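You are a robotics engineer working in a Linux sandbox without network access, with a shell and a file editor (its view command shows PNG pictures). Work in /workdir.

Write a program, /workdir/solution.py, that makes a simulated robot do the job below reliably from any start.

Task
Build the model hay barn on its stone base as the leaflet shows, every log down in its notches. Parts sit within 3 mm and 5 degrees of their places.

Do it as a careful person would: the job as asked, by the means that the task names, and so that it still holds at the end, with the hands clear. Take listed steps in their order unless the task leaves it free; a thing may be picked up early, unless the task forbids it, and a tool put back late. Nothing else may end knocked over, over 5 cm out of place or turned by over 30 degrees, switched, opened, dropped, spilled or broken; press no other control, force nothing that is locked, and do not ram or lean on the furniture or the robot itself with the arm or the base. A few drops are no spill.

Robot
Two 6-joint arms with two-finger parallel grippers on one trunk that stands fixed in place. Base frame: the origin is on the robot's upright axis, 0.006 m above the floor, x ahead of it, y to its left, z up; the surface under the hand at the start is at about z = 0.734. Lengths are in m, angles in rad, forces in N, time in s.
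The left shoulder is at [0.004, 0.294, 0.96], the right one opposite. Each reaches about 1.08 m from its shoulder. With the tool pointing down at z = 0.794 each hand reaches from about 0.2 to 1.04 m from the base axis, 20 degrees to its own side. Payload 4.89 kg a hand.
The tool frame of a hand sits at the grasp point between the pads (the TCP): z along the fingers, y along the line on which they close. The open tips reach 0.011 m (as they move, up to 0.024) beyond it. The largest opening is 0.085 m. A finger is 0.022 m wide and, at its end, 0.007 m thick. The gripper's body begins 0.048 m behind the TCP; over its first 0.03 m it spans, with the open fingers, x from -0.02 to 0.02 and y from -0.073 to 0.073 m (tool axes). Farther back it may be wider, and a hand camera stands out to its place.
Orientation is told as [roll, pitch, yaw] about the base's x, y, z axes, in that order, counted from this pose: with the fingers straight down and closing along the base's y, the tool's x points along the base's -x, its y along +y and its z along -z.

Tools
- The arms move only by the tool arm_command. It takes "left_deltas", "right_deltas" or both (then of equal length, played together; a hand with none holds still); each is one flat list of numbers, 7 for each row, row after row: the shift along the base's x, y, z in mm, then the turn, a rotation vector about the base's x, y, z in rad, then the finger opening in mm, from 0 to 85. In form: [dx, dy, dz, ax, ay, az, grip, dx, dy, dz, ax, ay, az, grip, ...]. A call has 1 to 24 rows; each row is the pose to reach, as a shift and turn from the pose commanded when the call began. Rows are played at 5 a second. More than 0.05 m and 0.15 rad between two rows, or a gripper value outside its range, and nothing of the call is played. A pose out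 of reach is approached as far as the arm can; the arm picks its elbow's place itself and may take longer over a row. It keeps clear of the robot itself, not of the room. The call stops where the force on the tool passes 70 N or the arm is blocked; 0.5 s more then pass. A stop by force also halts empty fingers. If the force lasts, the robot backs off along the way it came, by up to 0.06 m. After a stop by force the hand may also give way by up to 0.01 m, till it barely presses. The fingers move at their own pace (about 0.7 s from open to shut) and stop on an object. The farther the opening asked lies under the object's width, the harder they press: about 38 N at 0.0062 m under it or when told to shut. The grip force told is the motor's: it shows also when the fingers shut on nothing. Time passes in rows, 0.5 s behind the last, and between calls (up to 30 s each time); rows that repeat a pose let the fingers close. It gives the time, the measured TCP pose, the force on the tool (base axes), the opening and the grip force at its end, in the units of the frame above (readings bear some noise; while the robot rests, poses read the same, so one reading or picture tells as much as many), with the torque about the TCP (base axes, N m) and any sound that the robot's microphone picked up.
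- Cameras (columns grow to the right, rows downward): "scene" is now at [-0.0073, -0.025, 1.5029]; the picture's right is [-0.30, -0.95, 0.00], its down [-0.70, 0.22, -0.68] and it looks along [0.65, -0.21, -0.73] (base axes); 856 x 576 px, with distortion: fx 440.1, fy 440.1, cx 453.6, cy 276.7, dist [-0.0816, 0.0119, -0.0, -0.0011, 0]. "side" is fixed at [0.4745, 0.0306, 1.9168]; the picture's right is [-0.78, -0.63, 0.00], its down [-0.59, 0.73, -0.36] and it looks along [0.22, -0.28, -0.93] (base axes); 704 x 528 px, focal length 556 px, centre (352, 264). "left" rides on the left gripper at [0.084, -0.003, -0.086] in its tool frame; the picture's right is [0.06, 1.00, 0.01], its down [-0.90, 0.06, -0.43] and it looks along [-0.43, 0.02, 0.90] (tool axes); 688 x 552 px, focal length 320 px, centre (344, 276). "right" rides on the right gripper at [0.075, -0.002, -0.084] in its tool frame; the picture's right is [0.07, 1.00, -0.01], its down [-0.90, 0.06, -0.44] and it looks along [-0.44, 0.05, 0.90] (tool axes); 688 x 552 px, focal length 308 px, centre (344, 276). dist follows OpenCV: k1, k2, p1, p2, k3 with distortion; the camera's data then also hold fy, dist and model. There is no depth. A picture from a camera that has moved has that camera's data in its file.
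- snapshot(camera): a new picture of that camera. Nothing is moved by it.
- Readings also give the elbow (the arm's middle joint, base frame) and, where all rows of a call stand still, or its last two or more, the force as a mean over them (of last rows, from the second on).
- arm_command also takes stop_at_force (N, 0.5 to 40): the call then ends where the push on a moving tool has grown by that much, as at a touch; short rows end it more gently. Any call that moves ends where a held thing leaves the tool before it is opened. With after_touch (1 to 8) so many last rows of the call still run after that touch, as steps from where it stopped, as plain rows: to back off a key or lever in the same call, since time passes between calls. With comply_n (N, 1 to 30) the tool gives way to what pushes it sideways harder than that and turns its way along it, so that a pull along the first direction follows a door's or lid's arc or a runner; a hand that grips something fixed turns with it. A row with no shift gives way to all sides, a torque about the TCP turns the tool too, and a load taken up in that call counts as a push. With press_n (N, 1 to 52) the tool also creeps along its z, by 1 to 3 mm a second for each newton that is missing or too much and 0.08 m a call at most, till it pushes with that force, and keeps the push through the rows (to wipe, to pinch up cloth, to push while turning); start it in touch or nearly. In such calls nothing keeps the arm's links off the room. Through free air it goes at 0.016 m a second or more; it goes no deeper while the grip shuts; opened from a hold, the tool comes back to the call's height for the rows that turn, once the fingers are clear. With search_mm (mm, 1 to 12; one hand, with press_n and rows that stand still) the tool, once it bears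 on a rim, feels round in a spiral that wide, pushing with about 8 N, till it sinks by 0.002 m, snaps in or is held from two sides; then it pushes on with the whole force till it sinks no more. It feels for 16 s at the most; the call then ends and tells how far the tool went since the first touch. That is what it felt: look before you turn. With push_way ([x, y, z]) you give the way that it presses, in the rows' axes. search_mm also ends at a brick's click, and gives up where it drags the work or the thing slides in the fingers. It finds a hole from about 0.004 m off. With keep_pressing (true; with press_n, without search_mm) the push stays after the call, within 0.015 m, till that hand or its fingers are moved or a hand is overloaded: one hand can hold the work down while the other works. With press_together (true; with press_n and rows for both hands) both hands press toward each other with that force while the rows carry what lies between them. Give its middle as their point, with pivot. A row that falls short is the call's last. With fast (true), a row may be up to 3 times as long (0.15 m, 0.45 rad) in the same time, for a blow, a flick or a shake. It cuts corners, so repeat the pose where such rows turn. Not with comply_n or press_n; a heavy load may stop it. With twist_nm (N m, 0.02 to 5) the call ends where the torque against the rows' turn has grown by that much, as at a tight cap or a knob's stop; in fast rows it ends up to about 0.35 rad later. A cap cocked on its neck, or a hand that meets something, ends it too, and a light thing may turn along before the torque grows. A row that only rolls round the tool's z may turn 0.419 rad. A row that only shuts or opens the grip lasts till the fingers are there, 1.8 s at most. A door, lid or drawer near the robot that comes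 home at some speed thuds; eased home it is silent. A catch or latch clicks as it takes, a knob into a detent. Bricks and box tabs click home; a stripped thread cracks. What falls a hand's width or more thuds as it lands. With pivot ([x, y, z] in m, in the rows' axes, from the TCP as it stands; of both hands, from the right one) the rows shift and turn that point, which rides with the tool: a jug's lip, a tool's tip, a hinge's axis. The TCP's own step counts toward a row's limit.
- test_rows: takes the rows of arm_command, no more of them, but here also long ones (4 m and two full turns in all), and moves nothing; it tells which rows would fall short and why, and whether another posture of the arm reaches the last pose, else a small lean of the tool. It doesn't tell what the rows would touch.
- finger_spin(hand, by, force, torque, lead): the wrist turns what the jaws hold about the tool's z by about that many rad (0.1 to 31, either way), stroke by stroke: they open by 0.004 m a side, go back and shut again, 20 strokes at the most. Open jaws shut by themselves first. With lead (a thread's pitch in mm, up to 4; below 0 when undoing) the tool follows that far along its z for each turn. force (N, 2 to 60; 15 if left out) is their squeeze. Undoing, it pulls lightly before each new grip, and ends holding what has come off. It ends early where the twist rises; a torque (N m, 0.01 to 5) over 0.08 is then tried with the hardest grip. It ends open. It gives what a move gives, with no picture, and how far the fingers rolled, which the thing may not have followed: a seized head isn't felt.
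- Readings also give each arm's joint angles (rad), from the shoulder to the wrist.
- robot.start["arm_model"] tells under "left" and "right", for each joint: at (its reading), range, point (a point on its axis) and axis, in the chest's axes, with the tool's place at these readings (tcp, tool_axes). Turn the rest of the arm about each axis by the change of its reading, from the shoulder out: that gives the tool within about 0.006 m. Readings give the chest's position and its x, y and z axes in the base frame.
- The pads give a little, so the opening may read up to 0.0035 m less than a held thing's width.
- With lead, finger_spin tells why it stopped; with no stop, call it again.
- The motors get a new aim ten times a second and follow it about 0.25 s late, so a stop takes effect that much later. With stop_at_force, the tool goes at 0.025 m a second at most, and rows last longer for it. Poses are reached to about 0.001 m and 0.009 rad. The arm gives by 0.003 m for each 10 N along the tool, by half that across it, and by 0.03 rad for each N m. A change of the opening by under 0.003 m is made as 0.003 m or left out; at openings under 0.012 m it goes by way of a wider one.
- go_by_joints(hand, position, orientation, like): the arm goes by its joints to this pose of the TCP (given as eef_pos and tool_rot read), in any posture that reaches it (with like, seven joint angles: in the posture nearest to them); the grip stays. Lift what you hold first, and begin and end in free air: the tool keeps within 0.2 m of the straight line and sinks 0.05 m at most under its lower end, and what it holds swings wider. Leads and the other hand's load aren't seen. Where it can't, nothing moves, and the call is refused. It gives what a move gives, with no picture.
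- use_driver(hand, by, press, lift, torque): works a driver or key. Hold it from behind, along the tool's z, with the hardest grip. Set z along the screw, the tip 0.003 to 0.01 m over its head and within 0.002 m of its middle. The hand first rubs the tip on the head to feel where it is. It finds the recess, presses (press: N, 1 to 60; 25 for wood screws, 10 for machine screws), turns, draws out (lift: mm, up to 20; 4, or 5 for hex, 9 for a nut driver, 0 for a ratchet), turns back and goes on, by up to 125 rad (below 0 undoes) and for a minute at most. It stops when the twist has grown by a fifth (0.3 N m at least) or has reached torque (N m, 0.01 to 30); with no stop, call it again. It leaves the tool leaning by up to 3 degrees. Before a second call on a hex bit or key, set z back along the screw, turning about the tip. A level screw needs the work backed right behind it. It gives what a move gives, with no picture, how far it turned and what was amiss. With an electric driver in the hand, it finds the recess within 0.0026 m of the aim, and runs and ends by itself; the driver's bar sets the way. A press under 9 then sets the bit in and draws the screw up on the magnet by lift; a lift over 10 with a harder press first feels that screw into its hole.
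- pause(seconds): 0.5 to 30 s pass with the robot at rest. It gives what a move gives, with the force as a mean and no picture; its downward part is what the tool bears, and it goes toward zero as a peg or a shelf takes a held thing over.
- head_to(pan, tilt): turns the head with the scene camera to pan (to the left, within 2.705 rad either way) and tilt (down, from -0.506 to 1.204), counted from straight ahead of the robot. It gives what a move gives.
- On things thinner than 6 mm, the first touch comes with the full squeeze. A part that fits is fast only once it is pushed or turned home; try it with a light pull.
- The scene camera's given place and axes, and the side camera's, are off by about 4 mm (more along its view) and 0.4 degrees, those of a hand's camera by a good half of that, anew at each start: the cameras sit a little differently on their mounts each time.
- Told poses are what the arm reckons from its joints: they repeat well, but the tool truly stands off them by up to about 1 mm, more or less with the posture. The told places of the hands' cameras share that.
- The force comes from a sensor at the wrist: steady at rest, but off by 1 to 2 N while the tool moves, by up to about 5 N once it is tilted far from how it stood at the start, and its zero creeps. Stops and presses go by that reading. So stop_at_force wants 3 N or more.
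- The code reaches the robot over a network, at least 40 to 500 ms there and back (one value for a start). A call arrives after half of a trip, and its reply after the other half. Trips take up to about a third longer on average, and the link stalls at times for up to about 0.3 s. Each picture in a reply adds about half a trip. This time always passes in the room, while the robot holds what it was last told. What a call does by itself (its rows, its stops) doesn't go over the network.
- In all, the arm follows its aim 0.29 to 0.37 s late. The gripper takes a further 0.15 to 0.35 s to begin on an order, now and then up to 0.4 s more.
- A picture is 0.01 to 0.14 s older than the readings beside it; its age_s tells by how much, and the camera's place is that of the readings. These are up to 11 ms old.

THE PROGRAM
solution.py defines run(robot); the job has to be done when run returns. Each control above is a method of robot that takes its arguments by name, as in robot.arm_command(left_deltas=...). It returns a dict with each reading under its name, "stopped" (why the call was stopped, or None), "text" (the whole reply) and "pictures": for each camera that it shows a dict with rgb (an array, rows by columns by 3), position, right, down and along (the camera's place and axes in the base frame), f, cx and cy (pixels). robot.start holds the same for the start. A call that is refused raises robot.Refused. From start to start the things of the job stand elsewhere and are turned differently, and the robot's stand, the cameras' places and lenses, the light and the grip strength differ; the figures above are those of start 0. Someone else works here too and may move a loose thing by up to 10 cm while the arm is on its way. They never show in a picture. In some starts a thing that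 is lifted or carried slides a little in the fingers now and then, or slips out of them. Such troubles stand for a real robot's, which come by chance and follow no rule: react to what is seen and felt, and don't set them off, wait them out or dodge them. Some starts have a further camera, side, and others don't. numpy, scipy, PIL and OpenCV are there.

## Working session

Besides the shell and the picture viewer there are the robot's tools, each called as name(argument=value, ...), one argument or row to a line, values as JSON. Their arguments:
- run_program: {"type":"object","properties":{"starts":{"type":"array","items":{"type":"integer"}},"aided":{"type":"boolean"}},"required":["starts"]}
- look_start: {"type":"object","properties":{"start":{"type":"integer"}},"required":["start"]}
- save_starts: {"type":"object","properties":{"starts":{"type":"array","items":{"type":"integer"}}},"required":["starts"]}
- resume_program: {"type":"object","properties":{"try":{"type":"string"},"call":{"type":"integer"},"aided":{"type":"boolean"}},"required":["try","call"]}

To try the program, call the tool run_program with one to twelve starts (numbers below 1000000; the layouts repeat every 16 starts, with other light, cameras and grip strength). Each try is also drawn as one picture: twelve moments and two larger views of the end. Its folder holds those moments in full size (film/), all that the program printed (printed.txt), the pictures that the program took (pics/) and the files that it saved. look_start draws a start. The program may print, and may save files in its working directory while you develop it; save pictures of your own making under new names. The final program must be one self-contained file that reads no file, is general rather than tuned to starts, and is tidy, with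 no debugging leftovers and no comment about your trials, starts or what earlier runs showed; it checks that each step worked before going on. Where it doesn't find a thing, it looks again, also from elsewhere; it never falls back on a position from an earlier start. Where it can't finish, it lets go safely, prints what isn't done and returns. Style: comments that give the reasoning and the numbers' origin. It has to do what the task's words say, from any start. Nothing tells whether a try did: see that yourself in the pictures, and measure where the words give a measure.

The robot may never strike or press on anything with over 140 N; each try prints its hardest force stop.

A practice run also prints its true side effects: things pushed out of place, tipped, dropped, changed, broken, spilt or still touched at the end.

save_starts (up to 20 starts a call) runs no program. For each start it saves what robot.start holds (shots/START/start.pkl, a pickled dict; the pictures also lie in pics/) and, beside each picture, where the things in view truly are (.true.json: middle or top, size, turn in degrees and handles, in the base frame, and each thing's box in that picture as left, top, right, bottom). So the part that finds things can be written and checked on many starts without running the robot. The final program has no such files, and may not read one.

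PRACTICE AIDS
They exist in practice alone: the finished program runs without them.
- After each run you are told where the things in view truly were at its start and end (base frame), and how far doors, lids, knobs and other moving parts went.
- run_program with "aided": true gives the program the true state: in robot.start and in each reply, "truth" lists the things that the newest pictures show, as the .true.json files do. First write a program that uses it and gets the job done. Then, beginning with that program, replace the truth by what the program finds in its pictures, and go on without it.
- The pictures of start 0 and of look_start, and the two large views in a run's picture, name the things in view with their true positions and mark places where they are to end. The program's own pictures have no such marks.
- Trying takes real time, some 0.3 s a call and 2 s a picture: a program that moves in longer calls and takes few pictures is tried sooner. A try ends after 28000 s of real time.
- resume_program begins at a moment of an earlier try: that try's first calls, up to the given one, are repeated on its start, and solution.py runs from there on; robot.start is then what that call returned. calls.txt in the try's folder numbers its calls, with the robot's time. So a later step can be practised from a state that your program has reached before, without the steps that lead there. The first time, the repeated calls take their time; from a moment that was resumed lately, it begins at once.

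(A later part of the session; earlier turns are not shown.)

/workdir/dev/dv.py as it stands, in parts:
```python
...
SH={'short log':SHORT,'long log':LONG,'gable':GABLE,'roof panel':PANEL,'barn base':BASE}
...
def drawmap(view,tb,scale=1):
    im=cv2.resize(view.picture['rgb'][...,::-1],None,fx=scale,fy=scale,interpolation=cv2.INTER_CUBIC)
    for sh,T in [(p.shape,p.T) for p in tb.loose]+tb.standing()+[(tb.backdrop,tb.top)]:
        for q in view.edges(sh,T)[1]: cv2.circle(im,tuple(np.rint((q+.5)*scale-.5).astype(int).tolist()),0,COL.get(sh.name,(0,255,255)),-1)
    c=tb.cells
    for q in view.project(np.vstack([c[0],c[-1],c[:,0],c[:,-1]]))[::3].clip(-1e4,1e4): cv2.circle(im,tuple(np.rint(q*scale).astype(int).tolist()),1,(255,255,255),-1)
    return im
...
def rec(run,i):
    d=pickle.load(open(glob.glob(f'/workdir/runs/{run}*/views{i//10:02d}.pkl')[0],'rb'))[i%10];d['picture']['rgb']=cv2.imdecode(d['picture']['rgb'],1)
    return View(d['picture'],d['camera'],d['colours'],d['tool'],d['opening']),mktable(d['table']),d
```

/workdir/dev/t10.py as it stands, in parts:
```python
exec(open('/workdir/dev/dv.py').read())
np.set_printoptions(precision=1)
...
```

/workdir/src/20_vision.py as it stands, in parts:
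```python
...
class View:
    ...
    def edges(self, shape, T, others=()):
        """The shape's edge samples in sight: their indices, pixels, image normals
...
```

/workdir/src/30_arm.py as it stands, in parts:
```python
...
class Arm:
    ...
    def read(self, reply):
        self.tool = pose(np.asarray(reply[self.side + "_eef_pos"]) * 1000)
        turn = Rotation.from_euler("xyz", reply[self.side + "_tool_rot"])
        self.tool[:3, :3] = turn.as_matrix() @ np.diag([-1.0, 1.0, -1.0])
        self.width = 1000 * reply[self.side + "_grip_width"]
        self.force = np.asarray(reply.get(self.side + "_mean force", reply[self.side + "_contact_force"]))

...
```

run_program(
  starts=[5,6,9,12,15,1,3,4],
)

```text
start 5: the program ran to its end; ended at 617 s after 257 calls; force stops 0; side effects: none; picture: runs/010_start5/film.png
truly, at the start (base frame, m): barn base middle [0.848, -0.06, 0.753], turned -86.0 degrees; short log middle [0.823, 0.112, 0.748], turned -163.0 degrees; short log middle [0.743, -0.509, 0.748], turned 65.0 degrees; long log middle [0.676, 0.019, 0.748], turned -73.0 degrees; long log middle [0.765, -0.258, 0.748], turned 1.0 degrees; short log middle [1.07, -0.456, 0.748], turned 9.0 degrees; short log middle [0.945, -0.42, 0.748], turned 106.0 degrees; long log middle [0.791, -0.342, 0.748], turned -9.0 degrees; long log middle [0.841, 0.253, 0.748], turned -8.0 degrees; short log middle [0.831, 0.211, 0.748], turned 173.0 degrees; short log middle [0.895, -0.612, 0.748], turned -170.0 degrees; long log middle [0.866, 0.443, 0.748], turned -168.0 degrees; long log middle [0.781, -0.409, 0.748], turned 1.0 degrees; long log middle [1.089, -0.514, 0.748], turned -176.0 degrees; gable middle [0.848, 0.31, 0.759],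 turned -4.0 degrees; roof panel middle [1.09, 0.338, 0.747], turned -122.0 degrees
truly, at the end (base frame, m): barn base middle [0.848, -0.06, 0.753], turned -86.0 degrees; short log middle [0.843, 0.005, 0.769], turned -176.0 degrees; short log middle [0.851, -0.126, 0.792], turned 3.0 degrees; long log middle [0.803, -0.063, 0.78], turned -87.0 degrees; long log middle [0.891, -0.058, 0.78], turned 93.0 degrees; short log middle [0.851, -0.127, 0.814], turned 3.0 degrees; short log middle [0.851, -0.126, 0.769], turned -176.0 degrees; long log middle [0.803, -0.063, 0.803], turned 93.0 degrees; long log middle [0.803, -0.063, 0.826], turned -87.0 degrees; short log middle [0.844, 0.005, 0.814], turned -177.0 degrees; short log middle [0.843, 0.005, 0.792], turned -177.0 degrees; long log middle [0.891, -0.058, 0.826], turned 93.0 degrees; long log middle [0.891, -0.058, 0.803], turned 93.0 degrees; long log middle [0.847, -0.061, 0.871], turned -87.0 degrees; gable middle [0.844, 0.005, 0.848], turned 3.0 degrees; roof panel middle [1.09, 0.338, 0.747], turned -122.0 degrees
the short log isn't where it was 169.6
gave up roof panel

start 6: the program ran to its end; ended at 570 s after 290 calls; force stops 0; side effects: none; picture: runs/010_start6/film.png
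truly, at the start (base frame, m): barn base middle [0.71, -0.114, 0.749], turned -85.0 degrees; short log middle [0.757, 0.055, 0.744], turned 179.0 degrees; short log middle [0.609, -0.572, 0.744], turned 24.0 degrees; long log middle [0.632, -0.404, 0.744], turned -9.0 degrees; long log middle [0.803, -0.654, 0.744], turned -175.0 degrees; short log middle [0.884, -0.538, 0.744], turned -1.0 degrees; short log middle [0.952, -0.382, 0.744], turned -2.0 degrees; long log middle [0.713, -0.281, 0.744], turned -6.0 degrees; long log middle [0.75, 0.205, 0.744], turned -179.0 degrees; short log middle [0.922, -0.474, 0.744], turned -19.0 degrees; short log middle [0.621, -0.444, 0.744], turned -9.0 degrees; long log middle [0.833, 0.144, 0.744], turned -6.0 degrees; long log middle [0.747, 0.099, 0.744], turned -4.0 degrees; long log middle [0.721, -0.329, 0.744], turned 177.0 degrees; gable middle [0.695, 0.28, 0.755], turned 13.0 degrees; roof panel middle [1.037, 0.217, 0.743], turned 91.0 degrees
truly, at the end (base frame, m): barn base middle [0.71, -0.114, 0.749], turned -85.0 degrees; short log middle [0.704, -0.048, 0.766], turned -175.0 degrees; short log middle [0.702, -0.049, 0.811], turned 4.0 degrees; long log middle [0.664, -0.118, 0.822], turned 94.0 degrees; long log middle [0.707, -0.115, 0.867], turned -86.0 degrees; short log middle [0.713, -0.18, 0.811], turned 4.0 degrees; short log middle [0.714, -0.18, 0.788], turned 5.0 degrees; long log middle [0.665, -0.118, 0.777], turned 95.0 degrees; long log middle [0.752, -0.112, 0.822], turned 94.0 degrees; short log middle [0.715, -0.18, 0.766], turned 5.0 degrees; short log middle [0.703, -0.048, 0.788], turned 5.0 degrees; long log middle [0.752, -0.111, 0.8], turned -85.0 degrees; long log middle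 [0.753, -0.111, 0.777], turned -85.0 degrees; long log middle [0.664, -0.118, 0.8], turned -85.0 degrees; gable middle [0.703, -0.049, 0.845], turned 4.0 degrees; roof panel middle [0.654, -0.119, 0.861], turned 94.0 degrees
the right arm was held up 2.9
a roof panel slipped out 522.0
the fingers met something on the way to the roof p 541.0

start 9: the program ran to its end; ended at 589 s after 292 calls; force stops 0; side effects: none; picture: runs/010_start9/film.png
truly, at the start (base frame, m): barn base middle [0.641, -0.212, 0.755], turned 75.0 degrees; short log middle [0.662, -0.482, 0.749], turned -7.0 degrees; short log middle [0.879, -0.74, 0.749], turned 160.0 degrees; long log middle [0.792, -0.677, 0.749], turned 4.0 degrees; long log middle [0.867, -0.618, 0.749], turned -17.0 degrees; short log middle [0.841, -0.468, 0.749], turned -68.0 degrees; short log middle [0.613, -0.402, 0.749], turned -178.0 degrees; long log middle [0.644, -0.756, 0.749], turned 163.0 degrees; long log middle [0.717, 0.106, 0.749], turned -6.0 degrees; short log middle [0.747, 0.005, 0.749], turned -176.0 degrees; short log middle [0.767, 0.058, 0.749], turned -4.0 degrees; long log middle [0.693, -0.547, 0.749], turned -1.0 degrees; long log middle [0.556, -0.649, 0.749], turned -9.0 degrees; long log middle [0.745, -0.065, 0.749], turned -9.0 degrees; gable middle [0.796, 0.155, 0.761], turned -12.0 degrees; roof panel middle [0.991, 0.118, 0.748], turned -129.0 degrees
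truly, at the end (base frame, m): barn base middle [0.639, -0.214, 0.755], turned 75.0 degrees; short log middle [0.622, -0.277, 0.794], turned -15.0 degrees; short log middle [0.655, -0.149, 0.816], turned 166.0 degrees; long log middle [0.597, -0.202, 0.828], turned 76.0 degrees; long log middle [0.682, -0.224, 0.828], turned 76.0 degrees; short log middle [0.623, -0.277, 0.816], turned -14.0 degrees; short log middle [0.622, -0.278, 0.771], turned 165.0 degrees; long log middle [0.639, -0.213, 0.873], turned -104.0 degrees; long log middle [0.596, -0.202, 0.782], turned -105.0 degrees; short log middle [0.656, -0.15, 0.771], turned 165.0 degrees; short log middle [0.655, -0.149, 0.794], turned -15.0 degrees; long log middle [0.682, -0.224, 0.805], turned 76.0 degrees; long log middle [0.597, -0.202, 0.805], turned 76.0 degrees; long log middle [0.681, -0.225, 0.782], turned 75.0 degrees; gable middle [0.655, -0.149, 0.85], turned -14.0 degrees; roof panel middle [0.589, -0.201, 0.867], turned 76.0 degrees
a short log slipped out 314.9

start 12: the program ran to its end; ended at 582 s after 279 calls; force stops 0; side effects: none; picture: runs/010_start12/film.png
truly, at the start (base frame, m): barn base middle [0.768, -0.138, 0.749], turned -105.0 degrees; short log middle [0.894, -0.573, 0.743], turned 69.0 degrees; short log middle [0.773, 0.056, 0.743], turned 179.0 degrees; long log middle [1.025, -0.42, 0.743], turned -29.0 degrees; long log middle [0.692, -0.37, 0.743], turned 165.0 degrees; short log middle [0.686, 0.126, 0.743], turned 26.0 degrees; short log middle [0.569, -0.494, 0.743], turned 25.0 degrees; long log middle [0.689, -0.31, 0.743], turned -13.0 degrees; long log middle [0.83, 0.2, 0.743], turned -8.0 degrees; short log middle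 [0.918, -0.459, 0.743], turned 5.0 degrees; short log middle [0.722, -0.467, 0.743], turned -10.0 degrees; long log middle [0.823, 0.367, 0.743], turned -180.0 degrees; long log middle [1.091, -0.542, 0.743], turned -151.0 degrees; long log middle [0.716, -0.556, 0.743], turned 177.0 degrees; gable middle [0.882, 0.243, 0.754], turned -5.0 degrees; roof panel middle [0.973, 0.039, 0.742], turned -91.0 degrees
truly, at the end (base frame, m): barn base middle [0.768, -0.138, 0.749], turned -105.0 degrees; short log middle [0.786, -0.075, 0.81], turned -15.0 degrees; short log middle [0.785, -0.074, 0.765], turned 165.0 degrees; long log middle [0.811, -0.15, 0.822], turned 75.0 degrees; long log middle [0.811, -0.15, 0.776], turned -105.0 degrees; short log middle [0.785, -0.075, 0.788], turned -15.0 degrees; short log middle [0.751, -0.202, 0.81], turned -15.0 degrees; long log middle [0.726, -0.128, 0.776], turned 75.0 degrees; long log middle [0.726, -0.128, 0.799], turned -105.0 degrees; short log middle [0.751, -0.203, 0.788], turned -15.0 degrees; short log middle [0.751, -0.202, 0.765], turned -15.0 degrees; long log middle [0.726, -0.127, 0.822], turned 75.0 degrees; long log middle [0.769, -0.138, 0.867], turned -105.0 degrees; long log middle [0.811, -0.15, 0.799], turned -105.0 degrees; gable middle [0.786, -0.075, 0.844], turned -15.0 degrees; roof panel middle [0.718, -0.125, 0.861], turned -105.0 degrees

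start 15: the program ran to its end; ended at 1196 s after 405 calls; force stops 0; side effects: none; picture: runs/010_start15/film.png
truly, at the start (base frame, m): barn base middle [0.812, -0.164, 0.764], turned -102.0 degrees; short log middle [0.794, -0.709, 0.759], turned 81.0 degrees; short log middle [0.692, -0.69, 0.759], turned 79.0 degrees; long log middle [0.703, -0.517, 0.759], turned -168.0 degrees; long log middle [0.719, -0.414, 0.759], turned -5.0 degrees; short log middle [0.838, -0.385, 0.759], turned 170.0 degrees; short log middle [0.798, -0.584, 0.759], turned -26.0 degrees; long log middle [0.941, -0.682, 0.759], turned 69.0 degrees; long log middle [0.974, -0.551, 0.759], turned 173.0 degrees; short log middle [1.025, -0.462, 0.759], turned -21.0 degrees; short log middle [0.706, 0.087, 0.759], turned -16.0 degrees; long log middle [0.935, 0.347, 0.759], turned -179.0 degrees; long log middle [0.758, 0.021, 0.759], turned 0.0 degrees; long log middle [0.64, -0.116, 0.759], turned 64.0 degrees; gable middle [0.793, 0.157, 0.77], turned -8.0 degrees; roof panel middle [1.05, 0.137, 0.758], turned 157.0 degrees
truly, at the end (base frame, m): barn base middle [0.812, -0.163, 0.764], turned -102.0 degrees; short log middle [0.802, -0.16, 0.815], turned -140.0 degrees; short log middle [1.038, -0.191, 0.76], turned -92.0 degrees; long log middle [0.829, -0.126, 0.829], turned -99.0 degrees; long log middle [0.854, -0.172, 0.792], turned 77.0 degrees; short log middle [0.797, -0.228, 0.781], turned 168.0 degrees; short log middle [0.828, -0.229, 0.813], turned -27.0 degrees; long log middle [0.87, -0.175, 0.824], turned -109.0 degrees; long log middle [0.901, -0.179, 0.793], turned -114.0 degrees; short log middle [0.826, -0.099, 0.803], turned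 -12.0 degrees; short log middle [0.826, -0.098, 0.781], turned -12.0 degrees; long log middle [0.635, -0.131, 0.759], turned 58.0 degrees; long log middle [0.785, -0.197, 0.798], turned 77.0 degrees; long log middle [0.769, -0.154, 0.792], turned 78.0 degrees; gable middle [0.896, 0.031, 0.759], turned -26.0 degrees; roof panel middle [0.892, 0.046, 0.782], turned 156.0 degrees
the right arm was held up 102.2
the right arm was held up 519.2
the right arm was held up 715.1
a long log slipped out 816.1
the roof panel can't be made out 1164.1
the fingers met something on the way to the roof p 1174.3
the roof panel can't be made out 1176.5
the roof panel can't be made out 1179.2
the roof panel can't be made out 1181.8
the roof panel can't be made out 1184.4
the roof panel can't be made out 1186.8
the roof panel can't be made out 1189.2
gave up

start 1: the program ran to its end; ended at 603 s after 275 calls; force stops 0; side effects: none; picture: runs/010_start1/film.png
truly, at the start (base frame, m): barn base middle [0.745, -0.024, 0.754], turned -88.0 degrees; short log middle [1.091, -0.401, 0.749], turned -32.0 degrees; short log middle [0.707, -0.503, 0.749], turned 13.0 degrees; long log middle [0.806, -0.308, 0.749], turned 8.0 degrees; long log middle [0.746, 0.166, 0.749], turned 9.0 degrees; short log middle [0.764, -0.187, 0.749], turned 171.0 degrees; short log middle [0.725, -0.253, 0.749], turned 177.0 degrees; long log middle [0.749, 0.243, 0.749], turned 5.0 degrees; long log middle [0.481, 0.287, 0.749], turned 4.0 degrees; short log middle [1.025, -0.28, 0.749], turned -152.0 degrees; short log middle [0.577, 0.079, 0.749], turned -116.0 degrees; long log middle [0.959, -0.461, 0.749], turned -59.0 degrees; long log middle [0.75, -0.418, 0.749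], turned 179.0 degrees; long log middle [0.567, -0.407, 0.749], turned 41.0 degrees; gable middle [0.689, 0.452, 0.76], turned 162.0 degrees; roof panel middle [0.962, 0.356, 0.748], turned -30.0 degrees
truly, at the end (base frame, m): barn base middle [0.745, -0.024, 0.754], turned -88.0 degrees; short log middle [0.743, 0.043, 0.815], turned 2.0 degrees; short log middle [0.743, 0.042, 0.793], turned 2.0 degrees; long log middle [0.79, -0.022, 0.804], turned 92.0 degrees; long log middle [0.789, -0.023, 0.781], turned -88.0 degrees; short log middle [0.747, -0.089, 0.77], turned -178.0 degrees; short log middle [0.748, -0.09, 0.793], turned -178.0 degrees; long log middle [0.701, -0.025, 0.781], turned -88.0 degrees; long log middle [0.702, -0.025, 0.804], turned -88.0 degrees; short log middle [0.748, -0.089, 0.815], turned -178.0 degrees; short log middle [0.743, 0.042, 0.77], turned -178.0 degrees; long log middle [0.746, -0.023, 0.872], turned 92.0 degrees; long log middle [0.702, -0.025, 0.827], turned -88.0 degrees; long log middle [0.79, -0.021, 0.827], turned 92.0 degrees; gable middle [0.748, -0.089, 0.849], turned -178.0 degrees; roof panel middle [0.692, -0.025, 0.865], turned -88.0 degrees

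start 3: the program ran to its end; ended at 437 s after 230 calls; force stops 0; side effects: none; picture: runs/010_start3/film.png
truly, at the start (base frame, m): barn base middle [0.696, -0.103, 0.748], turned -82.0 degrees; short log middle [0.963, -0.359, 0.743], turned 154.0 degrees; short log middle [0.642, -0.361, 0.743], turned 10.0 degrees; long log middle [0.701, -0.449, 0.743], turned 155.0 degrees; long log middle [0.73, 0.109, 0.743], turned 1.0 degrees; short log middle [0.694, 0.063, 0.743], turned 5.0 degrees; short log middle [0.605, -0.626, 0.743], turned -64.0 degrees; long log middle [0.563, -0.501, 0.743], turned 174.0 degrees; long log middle [0.676, 0.151, 0.743], turned -173.0 degrees; short log middle [0.706, 0.209, 0.743], turned 172.0 degrees; short log middle [0.699, -0.292, 0.743], turned 12.0 degrees; long log middle [0.752, -0.593, 0.743], turned -135.0 degrees; long log middle [0.969, -0.534, 0.743], turned 88.0 degrees; long log middle [0.872, -0.484, 0.743], turned 93.0 degrees; gable middle [0.668, 0.282, 0.754], turned 16.0 degrees; roof panel middle [0.889, 0.135, 0.742], turned -95.0 degrees
truly, at the end (base frame, m): barn base middle [0.696, -0.103, 0.748], turned -82.0 degrees; short log middle [0.687, -0.038, 0.81], turned -173.0 degrees; short log middle [0.704, -0.168, 0.787], turned 7.0 degrees; long log middle [0.652, -0.108, 0.799], turned -83.0 degrees; long log middle [0.739, -0.097, 0.776], turned -82.0 degrees; short log middle [0.687, -0.037, 0.765], turned 8.0 degrees; short log middle [0.704, -0.168, 0.81], turned 7.0 degrees; long log middle [0.739, -0.097, 0.799], turned -83.0 degrees; long log middle [0.652, -0.108, 0.776], turned 98.0 degrees; short log middle [0.687, -0.037, 0.787], turned -173.0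 degrees; short log middle [0.705, -0.168, 0.765], turned 8.0 degrees; long log middle [0.651, -0.109, 0.822], turned -82.0 degrees; long log middle [0.969, -0.534, 0.743], turned 88.0 degrees; long log middle [0.739, -0.098, 0.822], turned -82.0 degrees; gable middle [0.68, 0.11, 0.743], turned 13.0 degrees; roof panel middle [0.889, 0.135, 0.742], turned -95.0 degrees
the fingers met something on the way to the short  51.2
the short log isn't where it was 53.2
a gable slipped out 386.8
the gable can't be made out 403.6
the gable can't be made out 405.6
the gable can't be made out 407.7
the fingers met something on the way to the gable 415.9
the fingers met something on the way to the gable 424.5
the gable can't be made out 426.1
the gable can't be made out 427.9
the gable can't be made out 429.8
the gable can't be made out 431.6
gave up

start 4: the program ran to its end; ended at 611 s after 268 calls; force stops 0; side effects: none; picture: runs/010_start4/film.png
truly, at the start (base frame, m): barn base middle [0.699, -0.225, 0.749], turned 12.0 degrees; short log middle [0.539, -0.451, 0.744], turned 72.0 degrees; short log middle [0.745, -0.762, 0.744], turned -20.0 degrees; long log middle [0.758, -0.493, 0.744], turned 0.0 degrees; long log middle [0.738, 0.006, 0.744], turned 7.0 degrees; short log middle [0.883, -0.612, 0.744], turned 8.0 degrees; short log middle [0.904, -0.548, 0.744], turned 10.0 degrees; long log middle [0.892, -0.408, 0.744], turned -17.0 degrees; long log middle [0.655, -0.637, 0.744], turned 11.0 degrees; short log middle [1.014, -0.697, 0.744], turned 105.0 degrees; short log middle [0.707, -0.56, 0.744], turned 8.0 degrees; long log middle [0.764, 0.058, 0.744], turned 0.0 degrees; long log middle [0.772, 0.102, 0.744], turned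 -4.0 degrees; long log middle [0.82, -0.042, 0.744], turned 4.0 degrees; gable middle [0.798, 0.212, 0.755], turned -8.0 degrees; roof panel middle [1.012, 0.096, 0.743], turned -26.0 degrees
truly, at the end (base frame, m): barn base middle [0.699, -0.225, 0.749], turned 12.0 degrees; short log middle [0.634, -0.238, 0.766], turned 102.0 degrees; short log middle [0.635, -0.238, 0.811], turned -78.0 degrees; long log middle [0.708, -0.267, 0.777], turned 12.0 degrees; long log middle [0.691, -0.181, 0.8], turned 12.0 degrees; short log middle [0.635, -0.237, 0.788], turned -78.0 degrees; short log middle [0.764, -0.211, 0.788], turned -78.0 degrees; long log middle [0.708, -0.267, 0.8], turned 12.0 degrees; long log middle [0.699, -0.223, 0.867], turned 12.0 degrees; short log middle [0.764, -0.211, 0.811], turned 102.0 degrees; short log middle [0.763, -0.211, 0.766], turned -78.0 degrees; long log middle [0.69, -0.181, 0.822], turned 12.0 degrees; long log middle [0.708, -0.267, 0.822], turned 12.0 degrees; long log middle [0.69, -0.181, 0.777], turned 12.0 degrees; gable middle [0.634, -0.237, 0.845], turned -78.0 degrees; roof panel middle [1.012, 0.096, 0.743], turned -26.0 degrees
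the roof panel can't be made out 586.2
the roof panel can't be made out 588.6
the roof panel can't be made out 590.9
the roof panel can't be made out 593.3
the roof panel can't be made out 595.6
the roof panel can't be made out 597.9
the roof panel can't be made out 600.2
the roof panel can't be made out 602.6
the roof panel can't be made out 605.0
gave up
```

```bash
cd /workdir; for s in 5 6 9 12 15 1 3 4; do echo "== $s"; grep -E "drop at|short by|stopped|heard|cpu" runs/010_start$s/log.txt | grep -v "push on\|touch" | cut -c1-200 | head -12; done; grep -v view runs/010_start15/log.txt | head -60 | cut -c1-180
```

```text
== 5
cpu 30.603113748
== 6
   short by [ 0.3 -1.   3.9 -0.5  0.4 -0. ]
   short by [ 1.3  0.1  3.8 -0.1  0.1  0.1]
   short by [ 1.  -0.2  4.3  0.  -0.1 -0.1]
   short by [-0.1 -0.1  4.  -0.3 -0.1  0. ]
   short by [0.2 0.3 4.2 0.3 0.4 0. ]
   short by [0.3 0.6 5.2 0.2 0.3 0.1]
!! a roof panel slipped out 522.0 stopped in row 5 (left hand): the force on the tool changed by as much as was asked; the commanded pose now lies on the row's line, as far along as the tool got
drop at [898.4 159.4 777.1 179.4   3.8  92.3] barn [ 256.2 -210.1   43.5  179.4    3.8   -2.5]
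cpu 34.150204374000005
== 9
   short by [ 0.   2.4  3.2 -0.5  0.1 -0.5]
   short by [ 0.7  0.3  4.3 -0.1 -0.1  0.2]
    call 152 314.9 0.0314 0.0 heard: thud | stopped in row 15 (right hand): the held thing left the tool; the commanded pose is now the measured one
!! a short log slipped out 314.9 stopped in row 15 (right hand): the held thing left the tool; the commanded pose is now the measured one
drop at [ 759.6 -423.5  903.9 -179.8    0.   158.4] barn [-172.2 -169.9  164.3 -179.8    0.    83.3]
   short by [ 1.   0.1  4.  -0.3  0.5 -0.2]
   short by [-0.3 -0.2  4.4  0.2 -0.1 -0. ]
   short by [ 0.2  0.9  3.9 -0.2 -0.  -0.2]
cpu 35.102878954
== 12
   short by [ 0.8  0.9  4.3 -0.1  0.  -0.1]
   short by [ 0.2  0.5  4.2 -0.2 -0.  -0.2]
   short by [0.8 0.1 4.4 0.1 0.3 0. ]
   short by [-0.1 -0.9  4.4  0.   0.   0.2]
   short by [ 0.2  1.   3.9  0.1 -0.3 -0.3]
cpu 30.793281942999997
== 15
   short by [ 0.5  0.7  4.2  0.3  0.4 -0.2]
   short by [ 0.3  0.   4.2 -0.3  0.   0.7]
   short by [ 0.2  0.5  4.4 -0.2  0.3 -0.4]
   short by [-0.6 -0.8  4.7 -0.2  0.3 -0.5]
   short by [-1.  -0.1  5.8  0.1  0.6  0. ]
   short by [ 1.5 -0.4  4.3 -0.   0.7  0.3]
   short by [ 0.2 -0.   6.2 -0.1  0.   0. ]
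   short by [ 3.4 -1.4  3.6 -0.   0.8 -0.1]
   short by [-0.9  0.3  6.4  0.1  0.5  0. ]
   short by [-2.8 -1.   5.5  0.3 -2.7 -0.3]
   short by [-1.7 -1.5  6.2  0.8 -1.5  0.9]
   short by [ 3.2 -0.9  4.8  0.4  0.6  0.1]
== 1
   short by [-0. -1.  4. -0.  0. -0.]
   short by [0.8 0.5 4.1 0.  0.1 0.2]
   short by [ 0.1  0.9  4.3 -0.3  0.  -0.2]
   short by [-0.1 -0.3  5.8  0.1 -0.4 -0. ]
   short by [ 0.2  0.2  4.3 -0.3 -0.  -0.1]
   short by [0.6 0.4 4.4 0.  0.1 0.1]
cpu 32.489988449
== 3
   short by [ 0.3 -0.   4.2  0.   0.2 -0.1]
   short by [0.9 0.1 4.1 0.  0.4 0.1]
   short by [ 0.9  0.9  4.6 -0.3  0.3 -0.2]
    call 194 386.8 0.0 0.0316 heard: thud | stopped in row 12 (left hand): the held thing left the tool; the commanded pose is now the measured one
!! a gable slipped out 386.8 stopped in row 12 (left hand): the held thing left the tool; the commanded pose is now the measured one
drop at [ 683.6   26.6  902.6  179.9    0.  -171.2] barn [129.9  -5.6 169.1 179.9   0.   90.7]
cpu 36.028536874
== 4
   short by [-0.4 -0.8  4.   0.6 -0.1  0.1]
   short by [ 0.1 -1.   3.9  0.2  0.  -0.3]
   short by [ 0.6 -0.1  4.1  0.2 -0.  -0.1]
   short by [-0.1  0.2  4.  -0.   0.   0. ]
   short by [ 0.  -0.9  4.1 -0.1  0.3 -0.1]
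cpu 30.866807370000004
base [ 812.3 -164.1  748.9    0.     0.    77.4] 0.95
short log right (0, 0, 0) [ 836. -386.] seat 18
 pick True [ 1.8  0.2  0.6  0.  -0.  -0.1] 0.9
  gripped 36.7 22.0 [-0.2 -0.4  0.8]
  held [ 0.3 -0.  -0.   0.1  0.1 -0. ] 0.9 22.0
  base [ 0.1 -0.2  0.5  0. ] 0.87 333 lean [ 0.  0. -0.  0.] 0.86
  down [ 0.7 -0.   0.  -0.  -0.1  0.2] [-0.3  0.   1.3]
  true [-0.6  0.1 -0. ] [-0.1  0.   0.1 -0.  -0.1  0.2] [1.  0.  0.8]
  base [ 0.2  0.2 -0.1 -0. ] 0.83 353 lean [ 0.  0. -0.  0.] 0.83
  done [-0.2 -0.6  0.2  0.  -0.3  0.1] 0.89 52.2
short log right (0, 0, 0) [707.  86.] seat 18
 pick True [-0.8  0.7 -0.2  0.  -0.  -0.6] 0.89
  gripped 66.6 22.0 [0.2 0.1 0.5]
  held [ 0.2  0.   0.8  0.1  0.1 -0.1] 0.88 22.0
  base [-0.1  0.2 -0.   0.1] 0.87 216 lean [-0.2  0.1  0.3 -0. ] 0.88
  down [-0.   0.6  3.   0.1 -0.  -0.4] [1.2 0.1 0.6]
  push [ 0.3  0.2 -0.2  0.1 -0.2 -0.4] [0.6 0.8 5.4]
  base [ 0.1  0.1  0.3 -0. ] 0.84 236 lean [-0.1  0.1  0.4  0. ] 0.86
  done [-0.2 -0.2  0.   0.1  0.1 -0.3] 0.86 83.5
long log right (0, 0, 0) [ 641. -115.] seat 18
 pick True [-0.9  0.4  0.7 -0.   0.1  0.2] 0.99
  gripped 97.8 22.0 [0.2 0.1 0.2]
   short by [ 0.5  0.7  4.2  0.3  0.4 -0.2]
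!! the right arm was held up 102.2 None
long log right (0, 0, 0) [758.  20.] seat 17
 pick True [ 0.1  0.   0.6 -0.   0.1 -0.1] 0.9
  gripped 115.6 22.0 [-0.2  0.2  0.9]
  held [ 0.2 -0.  -0.9  0.   0.1 -0.1] 0.95 22.0
  base [-0.2 -1.  -0.2  0. ] 0.82 179 lean [-0.2 -0.2  0.   0.1] 0.75
  down [ 0.5  0.3 22.2 -0.2  0.1 -0.4] [0.8 0.3 1.2]
  push [ 0.8  0.6 22.  -0.4  0.1 -0.4] [ 0.3 -0.3  6.8]
    call 56 143.7 0.0853 0.022 the right tool went since the first touch: [-0.0003, 0.0031, -0.0016]
  search [ 4.1  1.8 20.3 -0.2 -0.2  0.6] [0.1 0.1 7.7]
   short by [ 0.3  0.   4.2 -0.3  0.   0.7]
  held [-0.1  0.1  1.5 -0.   0.5 -0.1] 0.96 22.0
  base [-0.  -0.  -0.3 -0. ] 0.8 173 lean [ 0.1 -0.2  0.5  0. ] 0.82
  down [-0.6 -0.  21.8  0.1  0.3 -0.5] [-0.1  0.9  1.4]
  push [-0.6 -0.1 21.6 -0.2  0.3 -0.5] [-0.5  0.5  6.9]
    call 61 167.8 0.0853 0.022 the right tool went since the first touch: [-0.0001, 0.0033, -0.0015]
  search [ 2.6  0.6 20.4 -0.3  0.3 -0.9] [0.1 0.3 7.8]
   short by [ 0.2  0.5  4.4 -0.2  0.3 -0.4]
  held [-0.4 -0.1  0.3 -0.   1.   0.1] 0.91 22.0
  base [ 0.1 -0.1  0.2  0.1] 0.78 164 lean [ 0.1 -0.2  0.3 -0.2] 0.77
  down [-0.4  0.3 20.8  0.1  0.3  0.6] [0.2 0.  1.5]
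  push [ 0.6 -0.1 20.6  0.   0.2  0.2] [-0.3 -0.8  6.3]
    call 66 191.8 0.0853 0.022 the right tool went since the first touch: [-0.0006, 0.0027, -0.0013]
  search [ 3.1  1.3 19.1  0.2  0.3 -0.4] [0.1 0.1 7.7]
  true [ 0.3 -3.5 -0. ] [ 2.7  0.4 19.   0.1  0.3  0. ] [-1.8  2.2  7.8]
   short by [-0.6 -0.8  4.7 -0.2  0.3 -0.5]
  base [-0.2  0.1 -0.1 -0. ] 0.81 155 lean [0.5 0.  0.3 0.1] 0.74
  done [-0.2  1.3  1.5  0.   2.5 -0.5] 0.51 197.9
long log right (0, 0, 0) [ 719. -413.] seat 17
 pick True [ 0.4 -2.1  0.6  0.  -0.  -0.1] 0.95
  gripped 212.5 22.0 [0.6 0.1 0.7]
  held [-0.  -0.1 -4.5 -0.   1.9 -0.2] 0.83 22.0
  base [ 0.1  0.5  0.5 -0. ] 0.75 136 lean [ 0.6 -0.5 -0.4  0.1] 0.63
  down [-0.5  0.2  1.  -0.3  0.   0.2] [0.4 0.9 2.3]
  base [ 0.1 -0.4  0.1  0. ] 0.78 137 lean [ 0.6 -0.5 -0.6  0. ] 0.69
  done [ 0.  -0.   0.7 -0.   0.3  0.3] 0.95 227.0
short log right (0, 0, 0) [ 797. -581.] seat 17
```

```bash
cd /workdir && grep -n -A32 "^roof panel" runs/010_start6/log.txt | cut -c1-200 | tail -62; echo; tail -32 runs/010_start4/log.txt | head -14 | cut -c1-200
```

```text
192:roof panel right (0, -16, 0) [922. -79.] seat 18
193-      [view 47 right]
194- pick False [-0.6  2.3 -0.5 -0.1 -0.  -0.7] 0.92
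195-  gripped 461.3 12.0 [-0.8  0.9  1.1]
196-      [view 48 right]
197-  held [ 0.   0.1  2.2 -0.3 -0.1 -0.1] 0.89 12.0
198-  base [ 0.  0.  0. -0.] 0.0 0 lean [ 0.2 -0.5  1.  -0.7] 0.94
199-  down [ 0.1 -1.6  8.2 -0.5 -0.2  0.5] [0.2 0.5 0.3]
200-  push [ 0.2 -2.2  5.1 -1.2 -0.1  0.7] [2.9 0.8 4.6]
201-    call 242 484.6 0.032 0.012 the right tool went since the first touch: [-0.0078, 0.0027, -0.0048] | stopped in row 4 (right hand): it sank and bears again, or is held from two sides; the comman
202-  search [ 2.8  4.  -2.   0.8  0.7 -1.4] [2.9 0.5 6.6]
203-      [view 49 right]
204-  held [ 1.  -0.   0.1 -0.2 -0.8  0.2] 0.89 12.0
205-  base [ 0.  0.  0. -0.] 0.0 0 lean [-0.7  2.3  1.6 -0.9] 0.9
206-  down [ 0.  -0.  -1.7 -0.1 -0.1  0.1] [0.4 1.1 1.8]
207-      [view 50 right]
208-  base [ 0.2 -0.5 -0.  -0.2] 0.97 27 lean [-0.7  3.   1.3 -0.7] 0.91
209-  done [ 0.1 -1.  -1.1 -0.1  0.2  0.1] 0.92 493.3
210:roof panel left (0, -8, 20) [1037.  221.] table 18
211-      [view 51 left]
212- pick True [ 5.1 -0.8 -2.9 -0.1  0.1 -0.9] 0.83
213-  gripped 513.5 13.100000000000001 [ 0.9 -0.2 -0.3]
214-      [view 52 left]
215-  held [ 2.   0.4  8.2 -0.1 -3.7  0.2] 0.39 12.5
216-!! a roof panel slipped out 522.0 stopped in row 5 (left hand): the force on the tool changed by as much as was asked; the commanded pose now lies on the row's line, as far along as the tool got
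217-drop at [898.4 159.4 777.1 179.4   3.8  92.3] barn [ 256.2 -210.1   43.5  179.4    3.8   -2.5]
218-      [view 53 left]
219-      [view 54 left]
220-      [view 55 left]
221-      [view 56 left]
222-      [view 57 left]
223:roof panel left (0, 0, 0) [901. 160.] seat 18
224-      [view 58 left]
225- pick True [ 0.3 -0.6 -0.8  0.  -0.1 -0.1] 0.93
226-!! the fingers met something on the way to the roof panel 541.0 None
227:roof panel left (0, 0, 0) [900. 159.] seat 18
228-      [view 59 left]
229- pick True [ 0.1  0.  -0.1 -0.  -0.   0. ] 0.94
230-  gripped 550.2 12.0 [ 1.1 -0.5  0.2]
231-      [view 60 left]
232-  held [ 0.7 -0.1 -0.3 -0.1  0.1 -0.1] 0.93 12.0
233-  base [ 0.  0.  0. -0.] 0.0 0 lean [-3.2  3.6 -0.8 -1.2] 0.73
234-  down [ 0.   0.3 -0.6 -0.1  0.1  0.1] [1.3 1.  0.7]
235-      [view 61 left]
236-  base [-0.9  1.8 -0.  -0.3] 0.69 70 lean [-0.7  1.8 -0.4 -0.9] 0.74
237-  done [ 1.3 -1.1 -0.6  0.1  0.3  0.2] 0.91 563.8
238-cpu 34.150204374000005

 pick False [-12.2  -6.3  -0.2  -0.    0.   -0. ] 0.36
!! the roof panel can't be made out 588.6 None
roof panel left (0, -32, 0) [1027.  100.] seat 18
      [view 54 left]
 pick False [-12.2  -6.2  -0.2   0.    0.   -0.1] 0.39
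!! the roof panel can't be made out 590.9 None
roof panel left (0, -32, 0) [1027.  100.] seat 18
      [view 55 left]
 pick False [-12.3  -6.3  -0.1   0.    0.   -0. ] 0.37
!! the roof panel can't be made out 593.3 None
roof panel left (0, -32, 0) [1027.  100.] seat 18
      [view 56 left]
 pick False [-12.4  -6.3  -0.1   0.    0.   -0. ] 0.32
!! the roof panel can't be made out 595.6 None
```

```bash
cd /workdir && for s in 5 6 9 12 1 3 4; do echo "== $s"; grep -E "table [0-9]|push|search \[" runs/010_start$s/log.txt | cut -c1-100; done; echo; cat runs/010_start{5,6,9,12,1,3,4}/log.txt | grep "done" | tr -d '[]' | awk '{for(i=2;i<=7;i++){s[i]+=$i*$i; if($i*$i>m[i])m[i]=$i*$i}; n++} END{for(i=2;i<=7;i++) printf "%.2f/%.1f ", sqrt(s[i]/n), sqrt(m[i]); print n}'; cat runs/010_start{5,6,9,12,1,3,4}/log.txt | grep "held \[" | tr -d '[]' | awk '$2*$2>4||$4*$4>4||$6*$6>4||$8<0.7'
```

```text
== 5
roof panel left (28, 40, -10) [997.   1.] table 18
== 6
  push [ 0.1 -0.5  0.1 -0.2  0.  -0.2] [-0.6  0.4  4.9]
  push [-0.5  0.3 -0.6 -0.2 -0.1 -0. ] [-1.3  0.4  5.7]
  push [-0.9 -0.7  0.2 -0.2 -0.1  0.1] [-1.5  0.2  5.6]
  push [ 0.7  0.5  0.   0.1 -0.   0.1] [-1.   0.3  5.4]
  push [-0.3  0.  -0.7 -0.3  0.1 -0.4] [-0.9 -0.5  5.2]
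  push [ 0.2 -2.2  5.1 -1.2 -0.1  0.7] [2.9 0.8 4.6]
  search [ 2.8  4.  -2.   0.8  0.7 -1.4] [2.9 0.5 6.6]
roof panel left (0, -8, 20) [1037.  221.] table 18
== 9
  push [-0.6 -0.2 12.7  0.2 -0.4 -0.2] [-0.6 -0.2  7.3]
  search [-1.5 -2.3 10.9 -0.5  0.9  0.4] [-0.4  0.6  6.8]
  push [-0.3 -0.5 -0.  -0.1 -0.1 -0.1] [0.8 0.7 4.5]
  push [-0.5  0.7 -0.2  0.5 -0.5 -0.1] [-0.1 -0.8  6.5]
  push [ 0.5  0.2 -0.1  0.1 -0.1  0.2] [-0.3 -0.4  6.7]
  push [ 0.8 -0.5  0.  -0.4 -0.   0.3] [-0.3 -0.3  6.4]
  push [ 0.4 -0.2 -0.3 -0.2 -0.  -0.4] [-0.1 -0.2  6. ]
roof panel left (0, -24, -10) [987. 116.] table 18
== 12
  push [ 0.5 -0.2  0.5 -0.1  0.   0.1] [-0.1 -0.4  6. ]
  push [-0.2 -0.2  1.   0.2  0.5 -0.3] [-0.9 -1.4  5.5]
  push [-0.1 -0.2  0.5 -0.1 -0.2 -0. ] [-1.1 -0.4  6.8]
  push [-0.3 -0.1  0.7 -0.   0.  -0.2] [-0.7  0.2  6.3]
long log right (0, 48, 0) [1091. -542.] table 18
  push [-0.3 -0.1  0.3 -0.2  0.3 -0.2] [ 0.1 -0.4  6.3]
roof panel left (0, -32, 10) [971.  39.] table 18
== 1
  push [-0.1 -1.   0.4  0.1 -0.  -0.2] [-1.3  0.5  4.8]
  push [ 0.1  0.2  0.4 -0.1  0.1  0.4] [-0.6  0.3  6.4]
short log right (9, 40, 0) [1091. -401.] table 18
  push [ 0.1  0.5 -0.5  0.3  0.   0.2] [-1.4  0.7  5.4]
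  push [ 0.1  0.1 -0.2  0.  -0.4  0.2] [-0.4  0.4  3.8]
  push [-0.1 -0.4  0.1 -0.   0.1 -0.1] [-0.4  0.8  6. ]
== 3
  push [-0.1  0.1  0.4  0.1  0.2  0.1] [-0.   0.   6.4]
  push [-0.4  0.3 -0.1  0.2  0.  -0.1] [ 0.3 -0.7  5.3]
  push [-0.3 -1.  -0.3  0.5  0.4 -0.3] [0.  0.2 5.7]
== 4
  push [ 0.3 -0.5  0.1 -0.1  0.  -0. ] [-1.1 -0.4  5.3]
  push [-0.1  0.4 -0.6 -0.1  0.  -0.3] [-0.6 -0.1  6.6]
short log right (60, 40, 0) [1016. -700.] table 18
  push [-0.3 -0.6  0.6 -0.3 -0.1  0.3] [-0.8 -0.1  6.6]
  push [ 0.9 -0.3 -0.5 -0.4 -0.1 -0.4] [-0.1 -0.2  6.3]
  push [ 0.4  0.5 -0.8  0.2  0.4 -0.1] [-0.  -0.3  6.2]

0.53/2.5 0.50/1.2 0.52/1.2 0.13/0.4 0.22/0.6 0.18/0.4 112
  held  0.5  0.7 -4.9  1.5 -0.5 -0.4 0.89 12.0
  held -1.2  0.1  3.   0.  -1.1 -0.  0.8 22.1
  held  0.   0.1  2.3  0.2  0.  -0.  0.91 22.1
  held  0.   0.1  2.2 -0.3 -0.1 -0.1 0.89 12.0
  held  2.   0.4  8.2 -0.1 -3.7  0.2 0.39 12.5
  held   0.7   0.  -10.    0.2  -0.7  -0.2 0.85 21.8
  held -0.   0.   2.1  0.   0.2  0.  0.91 21.8
  held  0.1  0.   2.8  0.1  0.3 -0.1 0.89 21.8
  held  0.1  0.5 -6.4  0.6  1.5  0.3 0.49 12.6
  held  2.5  0.1 -7.   0.   1.9 -0.1 0.53 12.5
  held  1.5  0.4 -1.8  0.6 -2.1 -0.2 0.75 22.1
  held  0.3  0.   3.4 -0.2 -0.4  0.  0.89 22.1
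  held -0.3  0.  -3.7  0.   0.2  0.  0.88 22.0
  held -0.3  0.  -2.   0.1  3.   0.  0.89 22.0
  held  0.1  0.  -3.  -0.1  0.  -0.  0.93 22.0
  held  0.5  0.   2.6  0.1  0.1 -0.  0.9 22.0
  held -0.5  0.   2.2  0.1 -0.2 -0.1 0.98 12.0
```

```bash
cd /workdir && cat > dev/show.py <<'E'
exec(open('/workdir/dev/dv.py').read())
# show.py out cols run:i ...   draws the recorded table state and load on each view
ims=[]
for a in sys.argv[3:]:
    run,i=a.split(':');v,tb,d=rec(run+'/' if 'start' in run else run,int(i)) if 0 else rec(run,int(i))
    im=drawmap(v,tb)
    if d['load']:
        for q in v.edges(SH[d['load'][0]],v.tool@d['load'][1])[1]: cv2.circle(im,tuple(np.rint(q).astype(int).tolist()),1,(0,255,0),-1)
    im=cv2.resize(im,(688,552));cv2.putText(im,a,(5,20),0,.6,(0,255,255),2);ims.append(im)
c=int(sys.argv[2]);ims+=[0*ims[0]]*(-len(ims)%c)
cv2.imwrite(sys.argv[1],np.vstack([np.hstack(ims[i:i+c]) for i in range(0,len(ims),c)]))
E
sed -i "s#f'/workdir/runs/{run}\*/views#f'/workdir/runs/{run}/views#" dev/dv.py
grep -n -B3 -A3 "made out 586" runs/010_start4/log.txt | cut -c1-120; grep -B8 -A8 "12.7" runs/010_start9/log.txt | cut -c1-150; grep -A7 "drop at" runs/010_start{9,3}/log.txt | cut -c1-100 | grep -v "drop at"; grep -B4 -A5 "way to the short" runs/010_start3/log.txt | cut -c1-150
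```

```text
206-roof panel left (0, -32, 0) [1027.  100.] seat 18
207-      [view 52 left]
208- pick False [-12.2  -6.2  -0.1   0.    0.   -0.2] 0.36
209:!! the roof panel can't be made out 586.2 None
210-roof panel left (0, -32, 0) [1027.  100.] seat 18
211-      [view 53 left]
212- pick False [-12.2  -6.3  -0.2  -0.    0.   -0. ] 0.36
short log right (0, 0, 0) [ 614. -400.] seat 18
      [view 2 right]
 pick True [ 0.  -1.4  0.5  0.  -0.1  0. ] 0.92
  gripped 28.8 21.8 [-0.3  0.2  0.4]
      [view 3 right]
  held [-0.1  0.   0.6 -0.1 -0.2  0. ] 0.88 21.8
  base [-0.8  0.7  1.1  0.1] 0.84 336 lean [ 0. -0. -0. -0.] 0.84
  down [-0.5 -0.3 12.8  0.1 -0.2 -0.2] [-0.2  0.2  0.3]
  push [-0.6 -0.2 12.7  0.2 -0.4 -0.2] [-0.6 -0.2  7.3]
    call 21 54.2 0.0851 0.0218 the right tool went since the first touch: [-0.0011, -0.0015, -0.0018]
  search [-1.5 -2.3 10.9 -0.5  0.9  0.4] [-0.4  0.6  6.8]
   short by [ 0.   2.4  3.2 -0.5  0.1 -0.5]
      [view 4 right]
  held [  0.7   0.  -10.    0.2  -0.7  -0.2] 0.85 21.8
  base [-1.7  0.6 -0.2  0.2] 0.83 337 lean [-0. -0.  0. -0.] 0.81
  down [-0.1  0.2  1.  -0.  -0.1 -0. ] [ 0.2 -0.1  0.6]
      [view 5 right]
runs/010_start9/log.txt-      [view 31 right]
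runs/010_start9/log.txt-      [view 32 right]
runs/010_start9/log.txt-      [view 33 right]
runs/010_start9/log.txt-      [view 34 right]
runs/010_start9/log.txt-      [view 35 right]
runs/010_start9/log.txt-short log right (0, 0, 0) [ 772. -469.] seat 18
runs/010_start9/log.txt-      [view 36 right]
--
runs/010_start3/log.txt-      [view 41 left]
runs/010_start3/log.txt-      [view 42 left]
runs/010_start3/log.txt-      [view 43 left]
runs/010_start3/log.txt-      [view 44 left]
runs/010_start3/log.txt-      [view 45 left]
runs/010_start3/log.txt-gable right (0, 0, 0) [683.  99.] seat 18
runs/010_start3/log.txt-      [view 46 right]
  done [-0.1 -0.1  0.3  0.   0.2 -0.2] 0.91 41.3
short log right (0, 0, 0) [ 697. -292.] seat 18
      [view 5 right]
 pick True [ 1.7 -0.7  0.2  0.  -0.1 -0.1] 0.94
!! the fingers met something on the way to the short log 51.2 None
short log right (0, 0, 0) [ 699. -292.] seat 18
      [view 6 right]
!! the short log isn't where it was 53.2 None
short log right (0, 0, 0) [ 652. -267.] seat 18
      [view 7 right]
```

```bash
cd /workdir && export OMP_NUM_THREADS=1; python dev/show.py v/a.png 2 010_start4:52 010_start6:52 010_start3:41 010_start9:31
```

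```text
(no output)
```

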